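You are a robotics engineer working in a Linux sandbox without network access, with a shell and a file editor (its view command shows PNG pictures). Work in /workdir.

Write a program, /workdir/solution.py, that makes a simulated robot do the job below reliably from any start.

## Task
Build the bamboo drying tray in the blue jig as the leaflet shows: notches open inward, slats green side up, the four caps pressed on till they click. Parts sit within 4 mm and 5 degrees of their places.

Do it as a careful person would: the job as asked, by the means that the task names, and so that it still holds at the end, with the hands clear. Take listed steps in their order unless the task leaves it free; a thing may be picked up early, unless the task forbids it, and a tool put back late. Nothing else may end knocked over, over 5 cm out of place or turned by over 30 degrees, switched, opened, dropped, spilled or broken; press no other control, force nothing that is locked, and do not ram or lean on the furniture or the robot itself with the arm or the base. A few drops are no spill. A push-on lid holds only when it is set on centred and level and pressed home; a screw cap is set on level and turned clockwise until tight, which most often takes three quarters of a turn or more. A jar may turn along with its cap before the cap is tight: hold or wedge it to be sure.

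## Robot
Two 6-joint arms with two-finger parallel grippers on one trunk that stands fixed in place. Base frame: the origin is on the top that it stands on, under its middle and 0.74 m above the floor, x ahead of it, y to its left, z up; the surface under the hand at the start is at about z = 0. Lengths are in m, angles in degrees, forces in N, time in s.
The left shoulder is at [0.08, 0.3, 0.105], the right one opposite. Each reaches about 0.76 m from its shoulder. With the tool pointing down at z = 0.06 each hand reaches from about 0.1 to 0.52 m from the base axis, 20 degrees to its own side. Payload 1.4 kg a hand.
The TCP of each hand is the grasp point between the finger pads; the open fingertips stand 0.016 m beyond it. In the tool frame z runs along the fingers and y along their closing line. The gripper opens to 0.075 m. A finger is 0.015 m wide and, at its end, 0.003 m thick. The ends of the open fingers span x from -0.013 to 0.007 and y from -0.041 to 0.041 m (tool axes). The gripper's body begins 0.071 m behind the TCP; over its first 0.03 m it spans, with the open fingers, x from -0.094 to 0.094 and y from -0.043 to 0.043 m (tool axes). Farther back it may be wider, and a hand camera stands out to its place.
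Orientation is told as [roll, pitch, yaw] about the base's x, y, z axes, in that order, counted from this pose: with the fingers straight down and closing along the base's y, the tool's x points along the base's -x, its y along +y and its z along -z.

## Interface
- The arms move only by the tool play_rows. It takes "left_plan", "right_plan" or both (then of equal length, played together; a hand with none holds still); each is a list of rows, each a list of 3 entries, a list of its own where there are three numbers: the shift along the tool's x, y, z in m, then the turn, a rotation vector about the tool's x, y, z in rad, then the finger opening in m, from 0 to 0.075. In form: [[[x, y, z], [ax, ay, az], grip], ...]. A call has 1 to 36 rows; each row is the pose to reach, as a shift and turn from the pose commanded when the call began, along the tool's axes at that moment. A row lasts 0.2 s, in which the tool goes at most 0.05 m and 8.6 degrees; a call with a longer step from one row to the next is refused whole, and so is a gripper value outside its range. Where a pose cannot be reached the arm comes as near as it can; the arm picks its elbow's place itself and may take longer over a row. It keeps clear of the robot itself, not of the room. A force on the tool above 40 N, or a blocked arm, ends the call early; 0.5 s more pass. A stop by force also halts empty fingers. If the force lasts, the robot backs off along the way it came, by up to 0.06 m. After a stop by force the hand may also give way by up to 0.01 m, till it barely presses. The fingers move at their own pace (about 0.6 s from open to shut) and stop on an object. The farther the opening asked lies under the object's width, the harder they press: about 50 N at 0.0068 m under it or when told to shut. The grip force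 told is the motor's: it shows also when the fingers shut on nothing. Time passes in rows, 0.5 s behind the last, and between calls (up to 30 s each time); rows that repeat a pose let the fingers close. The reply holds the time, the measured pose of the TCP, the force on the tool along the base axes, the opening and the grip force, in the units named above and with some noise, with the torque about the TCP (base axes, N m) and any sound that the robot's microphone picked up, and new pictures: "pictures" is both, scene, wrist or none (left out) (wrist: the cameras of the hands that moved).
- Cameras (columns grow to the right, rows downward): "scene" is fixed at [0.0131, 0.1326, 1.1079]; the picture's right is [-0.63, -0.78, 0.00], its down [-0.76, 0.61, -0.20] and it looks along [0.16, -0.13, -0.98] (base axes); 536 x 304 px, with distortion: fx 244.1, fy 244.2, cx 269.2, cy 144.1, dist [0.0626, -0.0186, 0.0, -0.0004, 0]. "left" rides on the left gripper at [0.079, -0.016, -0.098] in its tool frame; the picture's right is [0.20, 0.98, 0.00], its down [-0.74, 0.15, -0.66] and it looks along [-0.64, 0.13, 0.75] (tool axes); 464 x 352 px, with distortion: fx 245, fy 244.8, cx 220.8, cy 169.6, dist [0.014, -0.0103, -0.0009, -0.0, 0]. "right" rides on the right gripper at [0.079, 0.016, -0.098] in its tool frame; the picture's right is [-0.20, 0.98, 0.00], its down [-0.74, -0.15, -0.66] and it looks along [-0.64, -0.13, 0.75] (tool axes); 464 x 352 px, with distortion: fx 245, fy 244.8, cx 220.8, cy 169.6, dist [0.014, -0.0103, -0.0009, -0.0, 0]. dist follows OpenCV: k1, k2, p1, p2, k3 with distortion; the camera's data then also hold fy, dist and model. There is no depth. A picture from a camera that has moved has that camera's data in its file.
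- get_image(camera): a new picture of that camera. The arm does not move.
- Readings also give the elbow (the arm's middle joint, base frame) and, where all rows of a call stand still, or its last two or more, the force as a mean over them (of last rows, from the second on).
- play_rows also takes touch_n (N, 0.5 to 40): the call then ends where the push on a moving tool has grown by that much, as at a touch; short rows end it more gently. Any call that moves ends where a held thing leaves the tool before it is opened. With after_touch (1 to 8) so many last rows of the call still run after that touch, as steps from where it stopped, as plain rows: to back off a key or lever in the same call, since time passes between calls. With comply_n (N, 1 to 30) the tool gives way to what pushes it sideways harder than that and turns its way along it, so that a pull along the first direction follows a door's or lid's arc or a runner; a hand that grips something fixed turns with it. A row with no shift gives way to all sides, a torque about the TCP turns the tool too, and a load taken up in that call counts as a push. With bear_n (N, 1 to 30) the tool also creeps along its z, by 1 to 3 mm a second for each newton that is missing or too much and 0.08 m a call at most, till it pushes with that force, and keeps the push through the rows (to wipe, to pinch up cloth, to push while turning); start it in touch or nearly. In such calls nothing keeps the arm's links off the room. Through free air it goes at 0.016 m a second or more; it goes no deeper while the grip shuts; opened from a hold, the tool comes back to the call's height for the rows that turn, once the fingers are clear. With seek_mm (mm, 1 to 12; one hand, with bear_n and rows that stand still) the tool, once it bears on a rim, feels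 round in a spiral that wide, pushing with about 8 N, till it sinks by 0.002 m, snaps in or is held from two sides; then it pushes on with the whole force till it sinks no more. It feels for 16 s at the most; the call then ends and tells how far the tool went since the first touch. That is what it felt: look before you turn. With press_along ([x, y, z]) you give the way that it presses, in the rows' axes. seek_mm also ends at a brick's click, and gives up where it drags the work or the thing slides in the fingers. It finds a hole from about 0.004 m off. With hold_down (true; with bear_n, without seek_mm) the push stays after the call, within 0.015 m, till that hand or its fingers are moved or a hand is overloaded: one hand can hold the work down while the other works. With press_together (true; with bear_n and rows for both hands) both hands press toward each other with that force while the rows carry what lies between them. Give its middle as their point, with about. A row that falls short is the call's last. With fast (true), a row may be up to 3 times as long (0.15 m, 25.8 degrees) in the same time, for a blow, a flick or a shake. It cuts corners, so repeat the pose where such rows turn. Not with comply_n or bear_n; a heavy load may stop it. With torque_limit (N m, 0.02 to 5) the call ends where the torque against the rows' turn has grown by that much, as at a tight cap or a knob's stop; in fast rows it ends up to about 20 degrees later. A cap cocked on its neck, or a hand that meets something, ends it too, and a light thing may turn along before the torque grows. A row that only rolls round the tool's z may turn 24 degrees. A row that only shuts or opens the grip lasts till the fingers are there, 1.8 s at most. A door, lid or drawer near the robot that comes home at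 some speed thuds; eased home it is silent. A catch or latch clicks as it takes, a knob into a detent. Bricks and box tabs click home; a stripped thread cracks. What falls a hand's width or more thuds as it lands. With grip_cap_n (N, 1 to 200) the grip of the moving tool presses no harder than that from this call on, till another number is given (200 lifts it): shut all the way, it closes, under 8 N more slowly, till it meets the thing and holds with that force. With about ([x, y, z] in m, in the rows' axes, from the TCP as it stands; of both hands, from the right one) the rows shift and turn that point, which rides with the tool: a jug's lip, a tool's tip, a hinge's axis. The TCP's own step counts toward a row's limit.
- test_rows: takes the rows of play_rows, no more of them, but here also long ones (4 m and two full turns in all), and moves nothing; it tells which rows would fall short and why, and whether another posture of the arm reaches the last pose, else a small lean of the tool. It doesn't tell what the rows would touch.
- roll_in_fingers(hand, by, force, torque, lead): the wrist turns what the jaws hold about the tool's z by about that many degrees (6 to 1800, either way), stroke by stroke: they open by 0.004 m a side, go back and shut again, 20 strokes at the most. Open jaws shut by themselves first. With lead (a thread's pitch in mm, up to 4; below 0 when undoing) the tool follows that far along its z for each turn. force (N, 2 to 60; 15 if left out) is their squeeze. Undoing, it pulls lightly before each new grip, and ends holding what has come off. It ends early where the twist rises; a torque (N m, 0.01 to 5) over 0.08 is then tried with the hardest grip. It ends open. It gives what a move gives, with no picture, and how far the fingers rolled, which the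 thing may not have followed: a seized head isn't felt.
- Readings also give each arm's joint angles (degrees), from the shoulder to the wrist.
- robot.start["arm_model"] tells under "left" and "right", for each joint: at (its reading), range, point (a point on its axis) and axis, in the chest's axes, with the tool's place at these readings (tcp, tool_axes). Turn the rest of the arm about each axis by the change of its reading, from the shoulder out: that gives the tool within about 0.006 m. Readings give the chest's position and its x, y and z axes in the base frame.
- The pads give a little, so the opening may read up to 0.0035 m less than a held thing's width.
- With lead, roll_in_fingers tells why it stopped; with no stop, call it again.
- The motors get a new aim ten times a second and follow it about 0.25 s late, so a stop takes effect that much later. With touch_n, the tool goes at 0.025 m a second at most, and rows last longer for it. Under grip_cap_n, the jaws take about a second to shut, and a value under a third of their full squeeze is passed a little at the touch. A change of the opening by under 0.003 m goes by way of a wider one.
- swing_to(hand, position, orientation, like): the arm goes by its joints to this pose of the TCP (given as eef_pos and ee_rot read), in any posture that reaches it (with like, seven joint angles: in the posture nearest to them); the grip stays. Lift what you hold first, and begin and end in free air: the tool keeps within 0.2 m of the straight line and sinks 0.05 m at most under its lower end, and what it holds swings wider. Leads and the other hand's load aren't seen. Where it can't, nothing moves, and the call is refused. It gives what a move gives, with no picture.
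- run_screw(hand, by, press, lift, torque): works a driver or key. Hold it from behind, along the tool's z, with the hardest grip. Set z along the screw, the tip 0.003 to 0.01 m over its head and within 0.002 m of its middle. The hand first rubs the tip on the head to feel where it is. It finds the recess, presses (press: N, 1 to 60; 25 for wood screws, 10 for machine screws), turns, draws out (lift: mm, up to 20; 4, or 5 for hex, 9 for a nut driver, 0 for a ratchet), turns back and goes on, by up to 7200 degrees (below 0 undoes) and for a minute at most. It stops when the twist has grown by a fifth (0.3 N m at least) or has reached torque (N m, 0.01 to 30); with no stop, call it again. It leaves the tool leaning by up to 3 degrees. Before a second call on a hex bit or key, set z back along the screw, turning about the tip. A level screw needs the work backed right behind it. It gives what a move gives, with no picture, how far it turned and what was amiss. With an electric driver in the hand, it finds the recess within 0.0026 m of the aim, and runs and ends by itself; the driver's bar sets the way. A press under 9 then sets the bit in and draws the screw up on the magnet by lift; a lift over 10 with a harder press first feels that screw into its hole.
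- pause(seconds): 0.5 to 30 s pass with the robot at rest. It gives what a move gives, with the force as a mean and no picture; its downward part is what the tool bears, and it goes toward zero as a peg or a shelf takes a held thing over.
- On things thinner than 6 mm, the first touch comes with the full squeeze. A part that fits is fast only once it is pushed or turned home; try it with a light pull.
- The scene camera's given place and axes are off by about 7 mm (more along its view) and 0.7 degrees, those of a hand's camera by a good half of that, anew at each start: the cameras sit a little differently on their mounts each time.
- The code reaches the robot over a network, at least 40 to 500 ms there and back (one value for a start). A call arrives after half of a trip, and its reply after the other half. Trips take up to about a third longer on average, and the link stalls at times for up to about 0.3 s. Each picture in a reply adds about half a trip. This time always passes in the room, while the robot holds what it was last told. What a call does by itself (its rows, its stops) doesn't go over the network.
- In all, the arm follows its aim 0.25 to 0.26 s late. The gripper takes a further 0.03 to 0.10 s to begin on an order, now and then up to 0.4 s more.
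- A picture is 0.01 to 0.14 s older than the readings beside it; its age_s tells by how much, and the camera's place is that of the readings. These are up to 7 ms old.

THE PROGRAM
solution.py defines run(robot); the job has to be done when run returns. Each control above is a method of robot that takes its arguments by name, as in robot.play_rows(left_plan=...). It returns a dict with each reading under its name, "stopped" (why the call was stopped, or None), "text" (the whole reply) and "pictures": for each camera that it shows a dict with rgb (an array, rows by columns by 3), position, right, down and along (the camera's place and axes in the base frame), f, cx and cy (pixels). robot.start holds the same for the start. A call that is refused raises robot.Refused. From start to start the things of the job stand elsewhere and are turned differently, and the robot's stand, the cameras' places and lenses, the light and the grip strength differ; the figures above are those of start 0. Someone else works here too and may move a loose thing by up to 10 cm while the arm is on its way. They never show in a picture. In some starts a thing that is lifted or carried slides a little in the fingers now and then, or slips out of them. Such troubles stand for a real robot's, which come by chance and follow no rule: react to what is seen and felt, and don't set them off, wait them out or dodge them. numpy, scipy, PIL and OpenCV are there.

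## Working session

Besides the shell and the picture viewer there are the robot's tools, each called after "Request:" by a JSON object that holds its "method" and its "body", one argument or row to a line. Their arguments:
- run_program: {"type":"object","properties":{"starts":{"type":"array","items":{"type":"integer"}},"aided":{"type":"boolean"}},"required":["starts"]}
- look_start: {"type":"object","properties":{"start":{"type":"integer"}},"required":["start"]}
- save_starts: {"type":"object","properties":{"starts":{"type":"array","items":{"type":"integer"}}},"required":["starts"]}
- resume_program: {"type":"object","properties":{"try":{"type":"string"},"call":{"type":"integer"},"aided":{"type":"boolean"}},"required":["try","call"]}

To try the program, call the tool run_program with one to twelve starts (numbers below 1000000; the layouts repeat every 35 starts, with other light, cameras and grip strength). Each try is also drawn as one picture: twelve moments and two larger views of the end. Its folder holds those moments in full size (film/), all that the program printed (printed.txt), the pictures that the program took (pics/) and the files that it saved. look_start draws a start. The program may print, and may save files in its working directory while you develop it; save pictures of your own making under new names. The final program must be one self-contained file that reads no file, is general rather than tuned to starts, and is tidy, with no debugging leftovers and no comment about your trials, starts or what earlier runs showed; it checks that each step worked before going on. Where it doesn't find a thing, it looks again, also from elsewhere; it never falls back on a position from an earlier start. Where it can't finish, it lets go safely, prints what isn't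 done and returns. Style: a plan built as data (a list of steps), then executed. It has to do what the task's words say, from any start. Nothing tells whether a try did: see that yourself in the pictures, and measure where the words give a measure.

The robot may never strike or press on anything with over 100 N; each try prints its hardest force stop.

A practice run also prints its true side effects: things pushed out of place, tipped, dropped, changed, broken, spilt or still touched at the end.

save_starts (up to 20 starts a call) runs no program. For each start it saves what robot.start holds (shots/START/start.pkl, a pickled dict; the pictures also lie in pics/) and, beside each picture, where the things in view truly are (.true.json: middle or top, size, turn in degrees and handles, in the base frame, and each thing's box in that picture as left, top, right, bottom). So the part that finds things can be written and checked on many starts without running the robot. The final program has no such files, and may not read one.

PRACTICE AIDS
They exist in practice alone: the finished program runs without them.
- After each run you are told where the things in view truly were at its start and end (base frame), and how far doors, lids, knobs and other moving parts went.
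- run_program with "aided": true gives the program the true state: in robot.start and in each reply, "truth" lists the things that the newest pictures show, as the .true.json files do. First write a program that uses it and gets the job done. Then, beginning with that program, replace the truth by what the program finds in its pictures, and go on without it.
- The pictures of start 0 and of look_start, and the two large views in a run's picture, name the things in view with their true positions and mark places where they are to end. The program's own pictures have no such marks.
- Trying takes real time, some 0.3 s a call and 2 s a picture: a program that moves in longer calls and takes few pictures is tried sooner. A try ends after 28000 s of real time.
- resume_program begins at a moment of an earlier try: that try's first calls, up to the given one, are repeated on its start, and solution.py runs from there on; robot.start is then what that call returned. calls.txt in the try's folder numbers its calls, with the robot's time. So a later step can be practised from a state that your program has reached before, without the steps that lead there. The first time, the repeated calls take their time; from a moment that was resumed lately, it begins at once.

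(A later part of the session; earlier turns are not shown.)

```bash
cd /workdir; ls; wc -l src/*.py dev/*.py; cat dev/cfg.json
```

```text
dev
pics
runs
shots
solution.py
src
start0
tmp
   142 src/a_geometry.py
   151 src/b_shapes.py
   188 src/c_picture.py
   235 src/d_belief.py
   136 src/e_chart.py
   305 src/f_room.py
   156 src/g_hand.py
   277 src/h_eyes.py
   417 src/i_job.py
    36 dev/aik.py
    46 dev/at.py
    28 dev/cal1.py
    49 dev/cal2.py
    45 dev/cal3.py
    69 dev/cal4.py
    31 dev/cal5.py
    28 dev/cal6.py
     5 dev/cal7.py
  2007 dev/core.py
    35 dev/exp1.py
    64 dev/fake.py
     9 dev/fr.py
    11 dev/fr2.py
     9 dev/h1.py
    10 dev/h2.py
    11 dev/h3.py
    13 dev/h4.py
    42 dev/harness.py
    64 dev/kin.py
     8 dev/make.py
    17 dev/mont.py
    24 dev/ov0.py
    12 dev/p1.py
    21 dev/pics.py
    16 dev/plot.py
    13 dev/q1.py
    11 dev/q10.py
     9 dev/q2.py
    19 dev/q3.py
    18 dev/q4.py
    16 dev/q5.py
    16 dev/q6.py
    21 dev/q7.py
    36 dev/q8.py
    15 dev/q9.py
    15 dev/raw.py
    15 dev/rect.py
    12 dev/rect2.py
    16 dev/replay.py
    16 dev/rm.py
    48 dev/shapes.py
    12 dev/show.py
    26 dev/t1.py
    18 dev/t2.py
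    18 dev/t3.py
    43 dev/t4.py
     9 dev/t5.py
    13 dev/v1.py
    15 dev/v2.py
    20 dev/v3.py
    22 dev/v4.py
   160 dev/vis.py
     4 dev/wrap.py
    20 dev/xcap.py
    12 dev/xcap_body.py
  5405 total
{"hook":"xcap","ckpt":"013_start5/ckpt_20_*"}
```

```bash
cd /workdir; cat src/i_job.py
```

```text
# ---------------------------------------------------------------- the job

@dataclass(frozen=True)
class Step:
    action: str
    kind: str
    x: float = 0.0
    y: float = 0.0

    def __str__(self):
        place = f" at x = {self.x:+.3f}, y = {self.y:+.3f} of the jig" if self.action == "fit" else "s"
        return f"{self.action} the {self.kind}{place}"


def make_plan():
    """The leaflet's steps in their order; each layer is checked before the next goes on."""
    sides = (1, -1)
    return [Step("find", "part"),
            *(Step("fit", "batten", 0, s * PIN_Y) for s in sides), Step("check", "batten"),
            *(Step("fit", "rail", s * PIN_X, 0) for s in sides), Step("check", "rail"),
            *(Step("fit", "slat", 0, k * PITCH) for k in range(-4, 5)), Step("check", "slat"),
            *(Step("fit", "strip", s * PIN_X, 0) for s in sides), Step("check", "strip"),
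            *(Step("fit", "cap", s * PIN_X, t * PIN_Y) for s in sides for t in sides)]


TRIES = 18
# For each kind: the height of its underside in place, and how far above that it meets what guides it.
LEVEL = {"batten": 0.012, "rail": 0.026, "slat": 0.0362, "strip": 0.046, "cap": 0.0552}
ENTRY = {"batten": 0.0062, "rail": 0.041, "slat": 0.0081, "strip": 0.021, "cap": 0.0118}
# The stages of a part's way in, each a list of poses in mm: the shift toward its far end, and the heights of its far
# and near ends.  It is lined up at the first.  A slat's far end goes in first and is pushed against the rail's wall.
WAY_IN = {"batten": [[(0, 9, 9)], [(0, -2.5, -2.5)]],
          "rail": [[(0, 44, 44)], [(0, 32, 32)], [(0, 16, 16)], [(0, -2.5, -2.5)]],
          "slat": [[(-3, 11, 20)], [(-3, 3, 12), (3, 3, 12), (3, -1, -1), (0, -2, -2)]],
          "strip": [[(0, 24, 24)], [(0, 12, 12)], [(0, -2.5, -2.5)]],
          "cap": [[(0, 15, 15)], [(0, 2.5, 2.5)]]}
IN_HAND = spread(np.array([1.0, 0.3, 0.7]) * MM, np.array([0.4, 0.7, 0.4]) * DEG)
CREEP = spread(np.array([0.3, 0.05, 0.2]) * MM, np.array([0.05, 0.2, 0.05]) * DEG)
SLIDE = spread(np.array([5, 0.3, 3]) * MM, np.array([0.4, 4, 0.4]) * DEG)


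def sloped(T, form, shift, ahead, behind):
    """The pose shifted along its x, with its two ends raised by these heights."""
    return T @ pose((shift, 0, (ahead + behind) / 2), turn((0, (behind - ahead) / form.length, 0)))


def clamped(T, form):
    """A part's pose in the tool's frame once the jaws have squared and centred it."""
    across = T[1, :3] * [form.round, 1, 0]
    across = T[:3, :3] @ across / np.linalg.norm(across)
    T = about(PAD, np.cross(across, [0, 1, 0]) / np.sinc(np.arccos(min(across[1], 1)) / np.pi)) @ T
    return pose((0, -T[1, 3], 0)) @ T


class Job:
    def __init__(self, robot):
        self.robot, self.eyes = robot, Eyes(robot)
        self.belief, self.hands = self.eyes.belief, self.eyes.hands
        self.step, self.in_work, self.begun, self.unclicked, self.jig_shots = None, None, [], [], []

    # ---- places

    def placed(self, kind):
        return [part for part in self.belief.parts if part.kind == kind and part.slot]

    def goals(self, step=None):
        """The poses that will do for a step's part, from where the parts under it truly lie."""
        step = step or self.step
        if step.kind == "batten":
            a, b = np.array([[-PIN_X, step.y], [PIN_X, step.y]])
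        elif step.kind == "slat":
            a, b = (apply(rail.pose, [[np.sign(rail.slot.x) * step.y, 0, 0]])[0, :2] for rail in self.placed("rail"))
        else:
            pins = np.vstack([apply(batten.pose, [[-PIN_X, 0, 0], [PIN_X, 0, 0]])[:, :2] for batten in self.placed("batten")])
            ys = (step.y, step.y) if step.kind == "cap" else (-np.sign(step.x) * PIN_Y, np.sign(step.x) * PIN_Y)
            a, b = (pins[np.linalg.norm(pins - [step.x, y], axis=1).argmin()] for y in ys)
        return flat(*(a + b) / 2, np.arctan2(*(b - a)[::-1]), LEVEL[step.kind]) @ UPRIGHT[step.kind].likes

    def nearest_goal(self, T, step=None):
        goals = self.goals(step)
        return goals[np.argmax(goals[:, :2, 0] @ T[:2, 0])]

    def seated(self, form, T, step=None):
        """Whether a part in this pose is in the step's place."""
        miss = np.abs(apply(T, form.ends) - apply(self.nearest_goal(T, step), form.ends))
        return not form.tipped and (miss < np.array([3.5 if form.kind == "batten" else 2.5, 2.5, 3]) * MM).all()

    def planner(self, part):
        return Planner(self.belief, self.eyes.foreign, self.eyes.bare, part)

    def choose(self, loose):
        """The cheapest move that brings one of these parts to the step's place, or nearer to it."""
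        goals = self.goals()
        for part in loose:
            if part.form is UPRIGHT["cap"] and (np.abs(part.miss(goals[0])) < [4 * MM, 4 * MM, ENTRY["cap"]]).all():
                return self.planner(part).push()
        first = [part for part in loose if part is self.in_work or part.pose[2, 3] > 5 * MM]
        planners = sorted(map(self.planner, first or loose), key=lambda planner: planner.starts[0].min())[:2]
        if planners[0].starts[0].min() > DRAG_COST and planners[0].drag().cost < DRAG_COST:
            return planners[0].drag()
        return min((planner.move_to(goals) for planner in planners), key=lambda move: move.cost)

    def lost(self, part, reason, step=None):
        """Gives up what was known of a part's place and notes where to look for it.  Returns the trouble to raise."""
        form, upright, goal = part.form, UPRIGHT[part.kind], self.goals(step)[0]
        self.eyes.hints.append((form, Room(self.belief, without=part).resting(form, part.pose)))
        if np.linalg.norm((part.pose - goal)[:2, 3]) < 0.03:
            heights = np.linspace(0, ENTRY[part.kind], 2 + int(ENTRY[part.kind] / 0.02))
            self.eyes.hints += [(upright, sloped(goal, upright, 0, a, b)) for a, b in product(heights, heights)
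                                if a == b or not upright.round]
        part.forget()
        return Trouble(f"the {part.kind} {reason}")

    # ---- handling

    def approach(self, move):
        """Brings the hand close over the part, and makes sure on the way that the part is still there."""
        hand, part, planned = self.eyes.use(move.side), move.part, move.part.pose
        for close in (False, True):
            hand.grip = move.opening if close else max(move.opening, 0.05)
            if close:
                hand.settle(raised(part.pose @ move.tool, part.form.height + 2 * MM), picture=True)
            else:
                hand.travel(raised(planned @ move.tool, 0.04), picture=True)
            if not self.eyes.spot(hand, part, MM if close else 1.5 * MM):
                self.eyes.ghosts.append((part.form, planned))
                raise self.lost(part, "is not where it was")
            if close:
                self.eyes.tell_ends(hand, part)
            if np.abs(part.miss(planned)).max() > 5 * MM:
                raise Trouble(f"the {part.kind} lies otherwise than it did")
        cover(self.eyes.bare, apply(part.pose, part.form.corners(0.014)), 1)
        return hand

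    def drag(self, hand, move):
        part = move.part
        for T, pace in ((part.pose, 0.004), (move.target, 0.002)):
            hand.glide(raised(T @ move.tool, -0.012), pace=pace)
            log("  drag", np.round(step_to(T @ move.tool, hand.tool) * np.repeat([1 / MM, 1 / DEG], 3), 1))
        hand.glide(raised(hand.tool, 0.03))
        part.failed.clear()
        self.eyes.hints.append((part.form, move.target))
        self.lost(part, "has been dragged")

    def grasp(self, hand, form):
        """Shuts the jaws; tells whether they have something of this form's width."""
        hand.set_grip(0)
        log("  width", hand.arm.opening)
        return form.width - 3.7 * MM < hand.arm.opening < form.width + 2 * MM

    def take(self, hand, move):
        part = self.in_work = move.part
        tool = part.pose @ move.tool
        part.failed.append(tool)
        hand.settle(tool, pace=0.002, shake=0.55)
        log("  at grasp", np.round(step_to(tool, hand.tool) * np.repeat([1 / MM, 1 / DEG], 3), 1))
        if hand.tool[2, 3] - tool[2, 3] > 2 * MM:
            hand.settle(raised(tool, tool[2, 3] - hand.tool[2, 3]), shake=0.55)
            log("  at grasp again", np.round(step_to(tool, hand.tool) * np.repeat([1 / MM, 1 / DEG], 3), 1))
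        if hand.tool[2, 3] - tool[2, 3] > 4.5 * MM or not self.grasp(hand, part.form):
            self.release(hand)
            raise self.lost(part, "did not come between the fingers")
        part.put(clamped(inverse(hand.tool) @ part.pose, part.form), IN_HAND, hand.arm)
        part.firm = True
        hand.glide(raised(hand.tool, 0.025), picture=True, pace=0.004)
        self.watch(hand, insist=True)
        part.failed.pop()

    def feel(self, hand):
        if hand.arm.opening < hand.load.form.width - 5 * MM:
            raise self.lost(hand.load, "has slipped out of the fingers")

    def watch(self, hand, insist=False):
        """Measures how the part sits in the hand.  Once it has slid it must be taken anew before it is fitted."""
        self.feel(hand)
        part, before = hand.load, hand.load.own_pose()
        slid = [(pose((0, 0, 3 * MM)) @ pivot(angle) @ before, SLIDE) for angle in (0, -8, 8, -16, 16, -25, 25)]
        seen = self.eyes.look(hand, part, [(before, CREEP)] + slid)
        change = part.own_pose() @ inverse(before)
        log("   in hand", np.round(step_to(pose(PAD), change @ pose(PAD)) * np.repeat([1 / MM, 1 / DEG], 3), 1))
        part.firm &= seen and np.linalg.norm(apply(change, [PAD]) - PAD) < 3 * MM and change[2, 2] > np.cos(6 * DEG)
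        if insist and not part.firm:
            raise Trouble(f"the {part.kind} does not sit in the fingers as it was taken")

    def lower(self, hand, *poses):
        """Shakes the load down through these poses."""
        hand.settle(*(T @ inverse(hand.load.own_pose()) for T in poses), picture=True, pace=0.0015, shake=0.55)
        self.watch(hand)

    def release(self, hand):
        part = hand.load
        if part:
            part.put(part.pose, part.form.lying(MM))
        hand.set_grip(max(hand.grip, hand.arm.opening + 8 * MM))
        hand.settle(raised(hand.tool, 0.025), picture=bool(part), pace=0.004, shake=0)
        for other in self.belief.parts[1:]:
            other.loosen(other.form.lying((0.5 if other.slot else 0.2) * MM))

    def lay_down(self, hand, T, lean=0):
        """Lets the load go in this pose, unless something holds it up."""
        part = hand.load
        leaning = inverse(part.own_pose()) @ pivot(lean) @ part.own_pose()
        hand.travel(raised(T, 0.015) @ leaning @ inverse(part.own_pose()), picture=True)
        self.watch(hand)
        self.lower(hand, raised(T, -2.5 * MM) @ leaning)
        log("  laid", np.round(part.miss(T) / MM, 1).tolist())
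        if part.miss(T)[:, 2].max() > (7 + 4 * part.held_up) * MM:
            part.held_up += 1
            cover(self.eyes.bare, apply(T, part.form.corners(0.01)), 0)
            raise Trouble(f"something is in the way of the {part.kind}")
        part.held_up = 0
        self.release(hand)
        part.put(Room(self.belief, without=part).resting(part.form, part.pose), part.form.lying(MM))
        if T[2, 2] < 0.9 or not self.eyes.spot(hand, part, MM):
            raise self.lost(part, "has to be looked for where it was laid down")

    def put_aside(self, hand):
        self.eyes.use(hand.side).set_grip(0)
        self.feel(hand)
        self.lay_down(hand, *self.planner(hand.load).aside(self.goals()))

    def hand_over(self, giver):
        """Passes a tipped part to the other hand, which then holds it upright."""
        part, upright = giver.load, UPRIGHT[giver.load.kind]
        taker = spare = next(hand for hand in self.hands.values() if hand is not giver)
        cost, meeting, tool = self.planner(part).meeting(giver.arm, part.own_pose())
        log("  meeting", cost, meeting.round(2).tolist(), tool.round(2).tolist())
        if cost >= NEVER:
            raise Trouble(f"the hands cannot meet at the {part.kind}")
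        giver.travel(meeting, picture=True)
        self.watch(giver, insist=True)
        taker.grip = upright.width + 0.03
        taker.travel(part.pose @ part.form.upright @ tool @ pose((0, 0, -0.07)), picture=True)
        try:
            for back in (0.04, 0.02, 0):
                self.eyes.look(taker, part, [(part.own_pose(), IN_HAND)])
                taker.settle(part.pose @ part.form.upright @ tool @ pose((0, 0, -back)), picture=back > 0)
            if not self.grasp(taker, upright):
                raise Trouble(f"the other hand did not get the {part.kind}")
            part.put(clamped(inverse(taker.tool) @ part.pose @ part.form.upright, upright), 6 * IN_HAND, taker.arm, upright)
            spare = giver
        finally:
            spare.withdraw()

    def line_up(self, hand, aim):
        """Brings the load to the pose that aim gives, as that is measured on the way."""
        part = hand.load
        for turn_ in range(5):
            hand.settle(aim() @ inverse(part.own_pose()), picture=turn_ == 0)
            if turn_ == 0:
                self.watch(hand, insist=True)
            log("  miss", np.round(part.miss(aim()) / MM, 1).tolist())
            if np.abs(part.miss(aim())[:, :2]).max() < ((1.2 if part.kind == "slat" else 0.6) + 0.15 * turn_) * MM:
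                break

    def insert(self, hand, near):
        """Lines the load up with its place and lets it down, again and again if need be.  True once it is in."""
        part, (hover, *stages) = hand.load, WAY_IN[hand.load.kind]
        far_is_ahead = part.own_pose()[0, 0] < 0

        def at(row):
            shift, far, close = np.array(row) * [1 + attempt / 3, 1, 1] * MM
            return sloped(self.nearest_goal(near), part.form, *((shift, far, close) if far_is_ahead else (-shift, close, far)))

        def passes(stage):
            self.lower(hand, *map(at, stage))
            log("  down", stage[-1][1], np.round(part.miss(self.nearest_goal(near)) / MM, 1).tolist())
            return hand.clicked or part.miss(at(stage[-1]))[:, 2].max() < 5.8 * MM

        attempt = 0
        hand.travel(raised(at(hover[0]), 0.012) @ inverse(part.own_pose()), picture=True)
        self.watch(hand, insist=True)
        for attempt in range(6):
            self.line_up(hand, lambda: at(hover[0]))
            hand.clicked = False
            if all(map(passes, stages)):
                return True
        return False

    def press(self, hand, part, forces):
        """Presses down on a cap, harder and harder, till it clicks; then lets go."""
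        for force in forces:
            if not hand.clicked:
                hand.play([hand.aim] * 14, bear_n=force, press_along=(-hand.tool[2, :3]).tolist())
                log("  bear", force, np.round(part.miss(self.goals()[0])[0] / MM, 1), np.round(hand.tool[:3, 3] / MM, 1), hand.clicked)
        self.release(hand)
        if not hand.clicked:
            self.unclicked.append(self.step)
            if self.unclicked.count(self.step) < 3:
                raise self.lost(part, "did not click")
            print("Not done: no click was heard at the step to", self.step)
        part.put(self.goals()[0], part.form.lying(MM))
        part.slot = self.step

    def confirm(self, hand, part):
        """Whether the part is in its place: at that height it must fit there both from above and from its side."""
        def fits():
            T = self.nearest_goal(part.pose)
            T = levelled(part.pose, T[2, 3]) if np.abs(part.miss(T)[:, :2]).max() < 2.5 * MM else T
            part.put(T, part.form.lying(1.5 * MM))
            seen = self.eyes.look(hand, part, [(T, part.form.lying(0))], enough=0.55)
            log("  result", seen, np.round(part.miss(self.nearest_goal(T)) / MM, 1).tolist())
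            return seen and self.seated(part.form, part.pose)

        return fits() and any(self.eyes.shoot(*view) and fits() for view in self.eyes.side_views(hand, part))

    def make(self, move):
        hand, part = self.approach(move), move.part
        if move.way == "drag":
            return self.drag(hand, move)
        if move.way == "push":
            hand.clicked = False
            hand.settle(part.pose @ move.tool, pace=0.002, shake=0.55)
            return self.press(hand, part, (12, 20, 30))
        self.take(hand, move)
        if move.way == "hand over":
            return self.hand_over(hand)
        if move.way != "fit":
            return self.lay_down(hand, move.target)
        if not self.insert(hand, move.target):
            self.put_aside(hand)
            raise self.lost(part, "does not go in")
        if part.kind == "cap":
            return self.press(hand, part, (7, 12, 18))
        self.release(hand)
        if not self.confirm(hand, part):
            raise self.lost(part, "is not seen in its place")
        return None

    # ---- the steps: each tells whether it is done, and else gets nearer to that

    def find(self, step):
        eyes = self.eyes
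        eyes.calibrate()
        self.begun.append(step)
        if not self.jig_shots:
            self.jig_shots = eyes.find_jig(eyes.scene_chart() if self.begun.count(step) % 2 else eyes.hand_chart())
        chart = eyes.survey(shots=self.jig_shots, untouched=True)
        eyes.foreign[:] = np.where(chart.sharp > 0.2, np.minimum(chart.foreign(), grown(eyes.foreign, 0.03)), eyes.foreign)
        if any(self.belief.missing(kind) for kind in COUNT):
            eyes.survey(untouched=True)
        return True

    def fit(self, step):
        self.step = step
        self.begun.append(step)
        loose = [part for part in self.belief.parts if part.kind == step.kind and not part.slot]
        for part in loose:
            if step.kind != "cap" and self.seated(part.form, part.pose):
                part.put(levelled(part.pose, LEVEL[step.kind]), part.form.lying(0.7 * MM))
                part.slot = step
        if any(part.slot == step for part in self.belief.parts):
            return True
        if not loose:
            self.eyes.survey()
            return False
        move = self.choose(loose)
        log(f"{step}: {move.way} {move.side} cost {move.cost:.1f} form {FORMS[step.kind].index(move.part.form)} tilt {np.degrees(np.arccos(-move.tool[2, 2])):.0f} at {move.tool[0, 3]:.3f} opening {move.opening:.3f} from {move.part.pose[:3, 3].round(3)}")
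        if move.cost >= NEVER:
            raise self.lost(move.part, "cannot be taken where it is seen")
        self.make(move)
        return False

    def check(self, step):
        if step not in self.begun:
            parts = self.placed(step.kind)
            shots = self.eyes.tour(np.vstack([apply(part.pose, part.form.ends) for part in parts]), 3, 0.7)
            for part in parts:
                rating, T = self.eyes.trial(part, part.form, part.pose, shots)
                log("  check", round(rating, 2), np.round((apply(T, part.form.ends) - apply(self.nearest_goal(T, part.slot), part.form.ends)) / MM, 1).tolist())
                if rating < SEEN or not self.seated(part.form, T, part.slot):
                    self.lost(part, "is no longer in its place", part.slot)
            self.begun.append(step)
            return False
        return all(self.fit(slot) for slot in dict.fromkeys(self.begun) if (slot.action, slot.kind) == ("fit", step.kind))

    def free_hands(self):
        for hand in self.hands.values():
            if hand.load:
                self.put_aside(hand)
            elif hand.grip == 0 and hand.arm.opening > 4 * MM:
                self.release(hand)

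    def carry_out(self, step):
        """Works at a step till it is seen to be done, clearing up after each mishap."""
        for _ in range(TRIES):
            try:
                self.free_hands()
                self.eyes.search()
                if getattr(self, step.action)(step):
                    return True
            except (Trouble, self.robot.Refused) as trouble:
                print(f"While trying to {step}: {trouble}")
        return False

    def leave(self):
        """Lays down whatever is held and takes the hands clear."""
        for _ in range(6):
            with suppress(Trouble, self.robot.Refused):
                self.free_hands()
                for hand in self.hands.values():
                    hand.park()
                return

    def run(self, plan):
        undone = list(dropwhile(self.carry_out, plan))
        self.leave()
        for step in undone:
            print("Not done:", step)


def log(*words):
    print(*words)


def run(robot):
    Job(robot).run(make_plan())
```

```bash
cd /workdir; cat src/a_geometry.py src/b_shapes.py src/g_hand.py
```

```text
"""Builds the bamboo drying tray in the blue jig.

Everything is reckoned in the jig's frame: origin on the table under its middle, x along the battens,
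y along the rails.  One Kalman filter holds the poses of the parts and the errors of both arms and their
cameras; each picture corrects it by fitting the edges of the known shapes.  The job is a list of steps
(make_plan), each of which is carried out, looked at, and done again if it did not work.
"""
from contextlib import contextmanager, suppress
from dataclasses import dataclass
from functools import cache, cached_property
from itertools import dropwhile, islice, product

import cv2
import numpy as np
from scipy.linalg import block_diag
from scipy.spatial import ConvexHull, cKDTree
from scipy.spatial.transform import Rotation

MM, DEG = 0.001, np.pi / 180
UP = np.array([0.0, 0.0, 1.0])
TOOL_DOWN = np.diag([-1.0, 1.0, -1.0])


# ---------------------------------------------------------------- poses

def turn(vector):
    return cv2.Rodrigues(np.asarray(vector, float))[0]


def pose(position=(0, 0, 0), axes=np.eye(3)):
    T = np.eye(4)
    T[:3, :3], T[:3, 3] = axes, position
    return T


def flat(x, y, yaw, z=0.0):
    return pose((x, y, z), turn((0, 0, yaw)))


HALF_TURN = flat(0, 0, np.pi)


def inverse(T):
    return pose(-T[:3, :3].T @ T[:3, 3], T[:3, :3].T)


def apply(T, points):
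    return np.asarray(points) @ np.swapaxes(T[..., :3, :3], -1, -2) + T[..., None, :3, 3]


def nudged(T, step):
    """The pose shifted by step[:3] and turned about its own origin by step[3:]."""
    return pose(T[:3, 3] + step[:3], turn(step[3:]) @ T[:3, :3])


def step_to(A, B):
    return np.r_[B[:3, 3] - A[:3, 3], Rotation.from_matrix(B[:3, :3] @ A[:3, :3].T).as_rotvec()]


def raised(T, height):
    return pose((0, 0, height)) @ T


def about(point, vector):
    """A turn about this point."""
    return pose(point, turn(vector)) @ pose(-np.asarray(point))


def yaw_of(T):
    return np.arctan2(T[1, 0], T[0, 0])


def levelled(T, z):
    return flat(T[0, 3], T[1, 3], yaw_of(T), z)


def twists(origin, axes=np.eye(3)):
    """Columns: the twists, about the world's origin, of shifts along and turns about these axes."""
    return np.block([[axes, np.cross(origin, axes.T).T], [np.zeros((3, 3)), axes]])


def spread(*deviations):
    return np.diag(np.hstack(deviations) ** 2)


# ---------------------------------------------------------------- the arm's kinematics (base frame)

SHOULDER = {"left": np.array([0.06, 0.3, 0.105]), "right": np.array([0.06, -0.3, 0.105])}
OFFSET, UPPER_ARM, FOREARM, WRIST, BEND = 0.02, 0.2641, 0.2522, 0.0739, 13.75 * DEG
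TCP_FROM_WRIST = np.array([0.0439, 0.0, 0.1663])
TRUNK = np.array([[0, 0, 0], [0, 0, 0.08], [-0.15, 0, 0.7]])
LIMITS = np.array([[-148, 148], [-88, 118], [2, 175], [-88, 88], [-88, 88], [-118, 118]]) * DEG


def forward(side, q):
    """The tool's pose at these joint angles, with a point on and the direction of each joint's axis."""
    out, across = np.array([np.cos(q[0]), np.sin(q[0]), 0]), np.array([-np.sin(q[0]), np.cos(q[0]), 0])
    upper, fore, link, x0 = (out * np.sin(a) + UP * np.cos(a) for a in
                             (q[1], q[1] + q[2] - BEND, q[1:4].sum(), q[1:4].sum() + np.pi / 2))
    points = np.cumsum([SHOULDER[side], OFFSET * out, UPPER_ARM * upper, FOREARM * fore, WRIST * link, 0 * UP], 0)
    z = link * np.cos(q[4]) + across * np.sin(q[4])
    y0 = across * np.cos(q[4]) - link * np.sin(q[4])
    axes = np.array([x0 * np.cos(q[5]) + y0 * np.sin(q[5]), y0 * np.cos(q[5]) - x0 * np.sin(q[5]), z]).T
    return pose(points[5] + axes @ TCP_FROM_WRIST, axes), points, np.array([UP, across, across, across, -x0, z])


def joints_for(side, T):
    """Joint angles for tool poses, and how far the elbow stays bent (below zero: out of reach)."""
    x, z = T[..., :3, 0], T[..., :3, 2]
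    wrist = T[..., :3, 3] - T[..., :3, :3] @ TCP_FROM_WRIST - SHOULDER[side]
    swing = np.arctan2(wrist[..., 1], wrist[..., 0])
    c, s = np.cos(swing), np.sin(swing)
    pitch = np.arctan2(c * z[..., 0] + s * z[..., 1], z[..., 2]) % (2 * np.pi)
    r = np.hypot(wrist[..., 0], wrist[..., 1]) - OFFSET - WRIST * np.sin(pitch)
    h = wrist[..., 2] - WRIST * np.cos(pitch)
    k = (r * r + h * h - UPPER_ARM ** 2 - FOREARM ** 2) / (2 * UPPER_ARM * FOREARM)
    elbow = np.arccos(np.clip(k, -1, 1))
    lift = np.arctan2(r, h) - np.arctan2(FOREARM * np.sin(elbow), UPPER_ARM + FOREARM * np.cos(elbow))
    x0 = np.stack([c * np.cos(pitch), s * np.cos(pitch), -np.sin(pitch)], -1)
    lean = np.arcsin(np.clip(c * z[..., 1] - s * z[..., 0], -1, 1))
    roll = np.arctan2((np.cross(x0, x) * z).sum(-1), (x0 * x).sum(-1))
    q = np.stack([swing, lift, elbow + BEND, pitch - lift - elbow - BEND, lean, roll], -1)
    return q, np.where(k < 1, elbow, 1 - k)


def body_gap(side, q, T):
    """The room to spare between arm and trunk, hand and upper arm, and hand and the other arm when parked."""
    foot, out = SHOULDER[side], np.stack([np.cos(q[..., 0]), np.sin(q[..., 0]), 0 * q[..., 0]], -1)
    reach = OFFSET + UPPER_ARM * np.sin(q[..., 1]) + FOREARM * np.sin(q[..., 1] + q[..., 2] - BEND)
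    reach = reach + WRIST * np.maximum(np.sin(q[..., 1:4].sum(-1)), 0)
    nearest = foot + np.minimum(np.maximum(-out @ foot, 0), reach)[..., None] * out
    gaps = [np.linalg.norm(nearest[..., :2], axis=-1) - 0.11]
    upper = out * np.sin(q[..., 1:2]) + UP * np.cos(q[..., 1:2])
    camera, palm = np.moveaxis(apply(T, [[0.079, 0, -0.098], [-0.02, 0, -0.09]]), -2, 0)
    for point, least in ((camera, 0.082), (palm, 0.105)):
        point = np.maximum(point - foot - OFFSET * out, [-9, -9, 0])
        along = np.maximum((point * upper).sum(-1, keepdims=True), 0)
        gaps.append(np.linalg.norm(point - along * upper, axis=-1) - least)
    gaps.append(np.hypot(np.maximum(palm[..., 0] - 0.27, 0), palm[..., 1] + foot[1]) - 0.18)
    return np.minimum.reduce(gaps)


# ---------------------------------------------------------------- shapes

TABLE, BLUE, BROWN, WOOD, GREEN, PITH, HOLE, HAND = range(8)
# Colours as (log brightness, red against green, yellow against blue).
PAINT = np.array([[0, 0, 0], [0.2, -0.41, -0.58], [-0.08, 0.14, 0.17], [0.47, -0.02, 0.18], [0.39, -0.21, 0.36],
                  [0.5, -0.01, 0.12], [-0.9, 0.08, 0.25], [-0.55, -0.16, -0.25]]) + [4.55, 0.22, 0.34]
COLOUR_SPREAD, GLARE = np.array([0.3, 0.045, 0.08]), np.array([0.2, -0.08, -0.14])
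PIN_X, PIN_Y, PITCH = 0.072, 0.132, 0.027
JIG_TOP, BATTEN_TOP, NOTCH_FLOOR, PIN_TOP = 0.012, 0.014, 0.010, 0.055
SIZE = {"jig": (0.204, 0.31, 0.012), "batten": (0.18, 0.024, 0.014), "rail": (0.29, 0.022, 0.018),
        "strip": (0.29, 0.022, 0.009), "slat": (0.156, 0.013, 0.010), "cap": (0.018, 0.018, 0.019)}
COUNT = {"jig": 1, "batten": 2, "rail": 2, "slat": 9, "strip": 2, "cap": 4}
# The ways a part can lie, upright first: its roll and pitch, the paint on top, and in how many turns it looks alike.
LIES = {"jig": [(0, 0, BLUE, 2)],
        "batten": [(0, 0, BROWN, 2), (90, 0, BROWN, 1)],
        "rail": [(0, 0, WOOD, 1), (90, 0, WOOD, 1), (-90, 0, WOOD, 1), (180, 0, WOOD, 1)],
        "slat": [(0, 0, GREEN, 2), (90, 0, WOOD, 1), (180, 0, WOOD, 2)],
        "strip": [(0, 0, BROWN, 2), (90, 0, BROWN, 2)],
        "cap": [(0, 0, WOOD, 18), (0, 90, WOOD, 1), (180, 0, WOOD, 18)]}


class Solid:
    """The convex hull of some points, in one colour."""

    def __init__(self, points, paint):
        points = np.asarray(points, float)
        hull = ConvexHull(points)
        _, first, face = np.unique(hull.equations.round(6), axis=0, return_index=True, return_inverse=True)
        face = face.ravel()
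        self.paint, self.corners, self.planes = paint, points[hull.vertices], hull.equations[first]
        self.bounds = np.vstack([self.planes, np.c_[np.eye(3), -points.max(0)], np.c_[-np.eye(3), points.min(0)]])
        self.edges = [(*points[np.delete(hull.simplices[i], k)], *self.planes[[face[i], face[j]], :3])
                      for (i, k), j in np.ndenumerate(hull.neighbors) if j > i and face[i] != face[j]]


class Shape:
    """Solids, with samples along their edges: point, step to the next, and the normals of both faces."""

    def __init__(self, solids):
        self.solids, rows = solids, []
        for a, b, n1, n2 in (edge for solid in solids for edge in solid.edges):
            length = np.linalg.norm(b - a)
            count = int(max(length / (1.5 * MM), length > 0.4 * MM))
            rows += [np.r_[a + (b - a) * (i + 0.5) / count, (b - a) / count, n1, n2] for i in range(count)]
        self.samples = np.array(rows)
        low, high = solids[0].corners.min(0) + [MM, MM, 0], solids[0].corners.max(0) - [MM, MM, 0]
        self.inside = np.random.default_rng(0).uniform([*low[:2], high[2]], high, (400, 3))


def box(x, y, z, paint, chamfer=0.0):
    x, y = sorted(x), sorted(y)
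    levels = (z[0], 0), (z[1] - chamfer, 0), (z[1], chamfer)
    return Solid([(u, v, h) for h, cut in levels for u in (x[0] + cut, x[1] - cut) for v in y], paint)


def bar(half_length, half_width, bottom, top, paint):
    return box((-half_length, half_length), (-half_width, half_width), (bottom, top), paint)


def tapered(levels, paint):
    """Levels: half length, half width and height."""
    return Solid([(u * x, v * y, z) for x, y, z in levels for u in (-1, 1) for v in (-1, 1)], paint)


def lathe(x, profile, paint):
    angles = np.arange(20) * np.pi / 10
    return Solid([(x + r * np.cos(a), r * np.sin(a), z) for r, z in profile for a in angles], paint)


def part_solids():
    """Each part about the middle of its underside, lying along x; a rail's notches open toward +y."""
    def holes(top):
        return [lathe(x, [(0.0039, -2e-5), (0.0039, top + 2e-5)], HOLE) for x in (-PIN_Y, PIN_Y)]

    teeth = [box((max((k - 5) * PITCH + 0.0071, -0.123), min((k - 4) * PITCH - 0.0071, 0.123)), (-0.007, 0.011),
                 (0.0102, 0.0183), WOOD, chamfer=0.0018) for k in range(10)]
    wall = box((-0.123, 0.123), (-0.011, -0.007), (0.0102, 0.0183), WOOD)
    pins = [lathe(x, [(0.003, BATTEN_TOP), (0.003, 0.052), (0.0022, PIN_TOP)], WOOD) for x in (-PIN_X, PIN_X)]
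    pockets = []
    for s, y in product((-1, 1), (-PIN_Y, PIN_Y)):
        pockets.append(box((s * 0.0921, s * 0.0997), (y - 0.0204, y + 0.0204), (JIG_TOP, 0.0182), BLUE))
        pockets += [box((s * 0.0605, s * 0.0921), (y + t * 0.0128, y + t * 0.0204), (JIG_TOP, 0.0182), BLUE)
                    for t in (-1, 1)]
    return {"jig": [bar(0.1017, 0.1548, 0, JIG_TOP, BLUE)] + pockets,
            "batten": [bar(0.0897, 0.0118, 0, BATTEN_TOP, BROWN)] + pins,
            "rail": [bar(0.1449, 0.011, 0, 0.0102, WOOD), wall] + teeth + holes(0.0102),
            "strip": [bar(0.1448, 0.0109, 0, 0.0092, BROWN)] + holes(0.0092),
            "slat": [tapered([(0.0781, 0.0062, 0), (0.0781, 0.0065, 0.0088)], PITH),
                     tapered([(0.0781, 0.0065, 0.0088), (0.0765, 0.003, 0.0099)], GREEN)],
            "cap": [lathe(0, [(0.0089, 0), (0.0089, 0.015), (0.0083, 0.017), (0.007, 0.0187)], WOOD),
                    lathe(0, [(0.0033, -2e-5), (0.0033, MM)], HOLE)]}


def block(size):
    """The corners of a block that stands on the origin."""
    return np.array(list(product((-0.5, 0.5), (-0.5, 0.5), (0, 1)))) * size


class Form:
    """A kind of part lying on one of its faces, about the middle of that face and along x."""

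    def __init__(self, kind, solids, roll, pitch, paint, likes):
        axes = turn(np.array([roll, pitch, 0]) * DEG)
        corners = block(SIZE[kind]) @ axes.T
        self.kind, self.paint, self.tipped, self.round = kind, paint, bool(roll or pitch), likes > 2
        self.size = self.length, self.width, self.height = np.ptp(corners, axis=0)
        self.upright = pose(self.size * [-0.5, -0.5, 0] - corners.min(0), axes)
        self.shape = Shape([Solid(apply(self.upright, solid.corners), solid.paint) for solid in solids])
        self.likes = np.array([flat(0, 0, 2 * np.pi * k / likes) for k in range(likes)])
        self.ends = np.array([[-0.5, 0, 0], [0.5, 0, 0]]) * self.length * (not self.round)

    def corners(self, extra=0.0):
        return block(self.size + [2 * extra, 2 * extra, 0])

    def underside(self, more_length=0.0, more_width=0.0):
        halves = self.length / 2 + more_length, self.width / 2 + more_width
        return np.array(list(product(*(np.linspace(-a, a, int(a / 0.006) + 2) for a in halves), [0])))

    def lying(self, size):
        """The doubt about such a part that lies flat, its ends uncertain by about this much."""
        yaw = size / min(self.length, 0.12) * (not self.round)
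        return spread(size, size, 0.05 * MM, 0.02 * DEG, 0.02 * DEG, yaw)

    def doubt_at(self, T, size):
        """The doubt about a part that was found here: off the table it may lie askew."""
        along = T[:3, 0]
        askew = block_diag(spread(0, 0, size / 2), (size / 0.05) ** 2 * np.outer(along, along)
                           + spread(size, size, 0) / max(self.length, 0.05) ** 2)
        return self.lying(size) + askew * (T[2, 3] > MM)


# A finger's sections in the tool frame: z, its span in x, its inner and outer face from the jaw.
FINGER = np.array([[14.9, -5.7, 6.5, -0.3, 2.4], [-12, -29.4, 7, 0.6, 6.9],
                   [-53.2, -66.9, 5.1, 3.4, 25.8], [-63, -80, 5.1, 3.4, 24.5]]) * MM


def finger_shape(sign, has_plate):
    solids = [Solid([(x, sign * y, s[0]) for s in FINGER[k:k + 2] for x in s[1:3] for y in s[3:]], HAND)
              for k in range(3)]
    if has_plate:
        return Shape(solids + [box((-0.02, 0.005), (-sign * 0.0342, sign * 0.0255), (-0.085, -0.0623), HAND)])
    return Shape(solids + [box((-0.09, 0), (sign * 0.002, sign * 0.0255), (-0.085, -0.0625), HAND)])


FORMS = {kind: [Form(kind, solids, *way) for way in LIES[kind]] for kind, solids in part_solids().items()}
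UPRIGHT = {kind: forms[0] for kind, forms in FORMS.items()}
FINGERS = {"left": (finger_shape(1, True), finger_shape(-1, False)),
           "right": (finger_shape(1, False), finger_shape(-1, True))}
PALM = Shape([box((-0.07, 0.002), (-0.042, 0.042), (-0.15, -0.069), HAND)])


# ---------------------------------------------------------------- moving an arm

TRAVEL_HEIGHT = 0.088
PARKED = np.array([0, -25, 105, 75, 0, 0]) * DEG
# Shaking the joints by about their friction's dead band lets them come to rest on their aim.
SHAKE = np.array([0.5, 0.8, -0.5, 0.8, 0.8, 0.8]) * DEG


class Trouble(Exception):
    """A step went wrong in a way that another attempt may mend."""


class Hand:
    def __init__(self, robot, belief, side, foreign):
        self.robot, self.belief, self.side, self.arm, self.foreign = robot, belief, side, belief.arms[side], foreign
        self.aim = self.sent = self.arm.q
        self.bias, self.grip, self.reply, self.parked, self.clicked = np.zeros(6), OPEN, robot.start, False, False

    @property
    def tool(self):
        return self.arm.tool()[0]

    @property
    def load(self):
        return next((part for part in self.belief.parts if part.holder is self.arm), None)

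    @property
    def foot(self):
        return apply(self.arm.base_pose(), [SHOULDER[self.side]])[0] * [1, 1, 0]

    def play(self, path, picture=False, **options):
        """Sends joint aims, one a row, with rows put in between where a step is long.  Tells what cut it short."""
        aims = [self.sent]
        for q in np.array(path) + self.bias:
            step = step_to(forward(self.side, aims[-1])[0], forward(self.side, q)[0])
            angle = max(np.linalg.norm(step[3:]), np.abs(q - aims[-1]).max())
            aims += list(np.linspace(aims[-1], q, int(max(np.linalg.norm(step[:3]) / 0.035, angle / (7 * DEG))) + 2)[1:])
        self.parked, self.aim = False, path[-1]
        for first in range(1, len(aims), 36):
            origin, chunk = inverse(forward(self.side, self.sent)[0]), aims[first:first + 36]
            steps = [step_to(np.eye(4), origin @ forward(self.side, q)[0]) for q in chunk]
            rows = [[step[:3].tolist(), step[3:].tolist(), float(self.grip)] for step in steps]
            extra = {"pictures": "wrist"} if picture and first + 36 >= len(aims) else {}
            self.hear(self.robot.play_rows(**{self.side + "_plan": rows}, **extra, **options))
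            self.sent, stop = chunk[-1], self.reply["stopped"] or "out of reach" in self.reply["text"] and "out of reach"
            if stop or options:
                log("   STOP", stop, self.reply["text"].split("time_s")[0], self.reply["text"].split("chest axes")[-1])
                self.stay()
            if stop:
                return stop
        return None

    def hear(self, reply):
        self.reply = reply
        self.clicked |= any(sound in str(reply.get("heard")) for sound in ("snap", "click"))
        for arm in self.belief.arms.values():
            arm.read(reply)

    def stay(self):
        """Makes the pose where the arm stands the commanded one, as after a stop that is not known."""
        self.aim = self.sent = self.arm.q
        reading = [self.reply[f"{self.side}_{name}"] for name in ("eef_pos", "ee_rot", "joint angles")]
        with suppress(self.robot.Refused):
            self.hear(self.robot.swing_to(hand=self.side, position=reading[0], orientation=reading[1], like=reading[2]))

    def go(self, path, picture=False):
        stop = self.play(path, picture)
        if stop:
            raise Trouble(f"the {self.side} arm was stopped: {stop}")

    def set_grip(self, opening, picture=False):
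        self.grip = float(np.clip(opening, 0, OPEN))
        self.go([self.aim] * 4, picture)

    def outline(self):
        """Points on the fingers, the hand and its load."""
        points = [jaw_points(self.grip)[::5], BODY_CORNERS]
        if self.load:
            points.append(apply(self.load.own_pose(), self.load.form.underside()))
        return np.vstack(points)

    def within_reach(self, T, wary=False):
        """Joint angles for this pose, shifted toward the shoulder or else away as far as the arm or foreign things ask."""
        inward = (self.foot - T[:3, 3]) * [1, 1, 0]
        tries = np.tile(T, (50, 1, 1))
        tries[:, :3, 3] += np.r_[0:30, -1:-21:-1][:, None] * 0.005 * inward / np.linalg.norm(inward)
        room = np.minimum(self.arm.joints(tries)[1], DEG) - (wary and risk(self.foreign, tries, self.outline()))
        q = self.arm.joints(tries[np.argmax(room >= room.max() - 0.1 * DEG)])[0]
        return np.clip(q, LIMITS[:, 0] + DEG / 2, LIMITS[:, 1] - DEG / 2)

    def line(self, A, B, pace=0.012):
        step = step_to(A, B)
        count = int(max(np.linalg.norm(step[:3]), 0.15 * np.linalg.norm(step[3:])) / pace) + 1
        return [self.within_reach(nudged(A, step * (i + 1) / count)) for i in range(count)]

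    def aloft(self, T):
        """The pose raised till the fingers and their load pass over all parts."""
        return raised(T, max(0, TRAVEL_HEIGHT - apply(T, self.outline())[:, 2].min()))

    def arc(self, A, B):
        """A path round the arm's foot along which a level load stays level."""
        foot = self.foot

        def polar(T):
            x, y, z = T[:3, 3] - foot
            ahead = -T[:3, 0] @ [1, 1j, 0]
            heading = np.arctan2(y, x) + np.angle(ahead / (x + 1j * y))
            return np.array([np.arctan2(y, x), np.hypot(x, y), z, heading]), turn(-heading * UP) @ T[:3, :3]

        (a, axes_a), (b, axes_b) = polar(A), polar(B)
        tilt = step_to(pose(axes=axes_a), pose(axes=axes_b))[3:]
        count = int(np.abs(np.r_[(b - a) * [12, 35, 35, 9], tilt * 9]).max()) + 1
        path = []
        for share in np.arange(1, count + 1) / count:
            swing, radius, z, heading = a + share * (b - a)
            position = foot + [radius * np.cos(swing), radius * np.sin(swing), z]
            T = pose(position, turn(heading * UP) @ turn(share * tilt) @ axes_a)
            path.append(self.within_reach(self.aloft(T), wary=True))
        return path

    def travel(self, T, picture=False):
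        """Up, across and down to this pose; it ends at rest."""
        here = self.arm.tool_at(self.aim)
        up = self.line(here, self.aloft(here))
        across = self.arc(self.arm.tool_at(up[-1]), self.arm.tool_at(self.within_reach(self.aloft(T))))
        over = self.line(self.arm.tool_at(across[-1]), self.aloft(T))
        down = self.line(self.arm.tool_at(over[-1]), T)
        self.go(up + up[-1:] + across + over + down + down[-1:] * 2, picture)

    def glide(self, T, picture=False, pace=0.008):
        path = self.line(self.arm.tool_at(self.aim), T, pace)
        self.go(path + path[-1:] * 2, picture)

    def settle(self, *poses, picture=False, pace=0.006, shake=1.0):
        """Goes through poses nearby with shaking joints, so that it keeps to the line and comes to rest on the last."""
        path = []
        for A, B in zip([self.arm.tool_at(self.aim), *poses], poses):
            path += path[-1:] * 3 + self.line(A, B, pace)
        widths = np.r_[np.full(len(path), 0.55), np.linspace(shake, 0, int(14 * shake) + 1)]
        path += path[-1:] * (len(widths) - len(path))
        self.go([q + SHAKE * width * (-1) ** (len(path) - i) for i, (q, width) in enumerate(zip(path, widths))], picture)
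        log("   settle", np.round((self.arm.q - self.aim) / DEG, 2), np.round(step_to(poses[-1], self.tool)[:3] / MM, 1))
        if shake == 1:
            self.bias = np.clip(self.bias + 0.5 * np.clip(self.aim - self.arm.q, -DEG, DEG), -DEG, DEG)

    def withdraw(self):
        """Opens the jaws and draws them straight back."""
        self.set_grip(max(self.grip, self.arm.opening + 0.02))
        self.glide(self.tool @ pose((0, 0, -0.07)))

    def park(self):
        if not self.parked:
            self.travel(self.arm.tool_at(PARKED))
            self.parked = True
```

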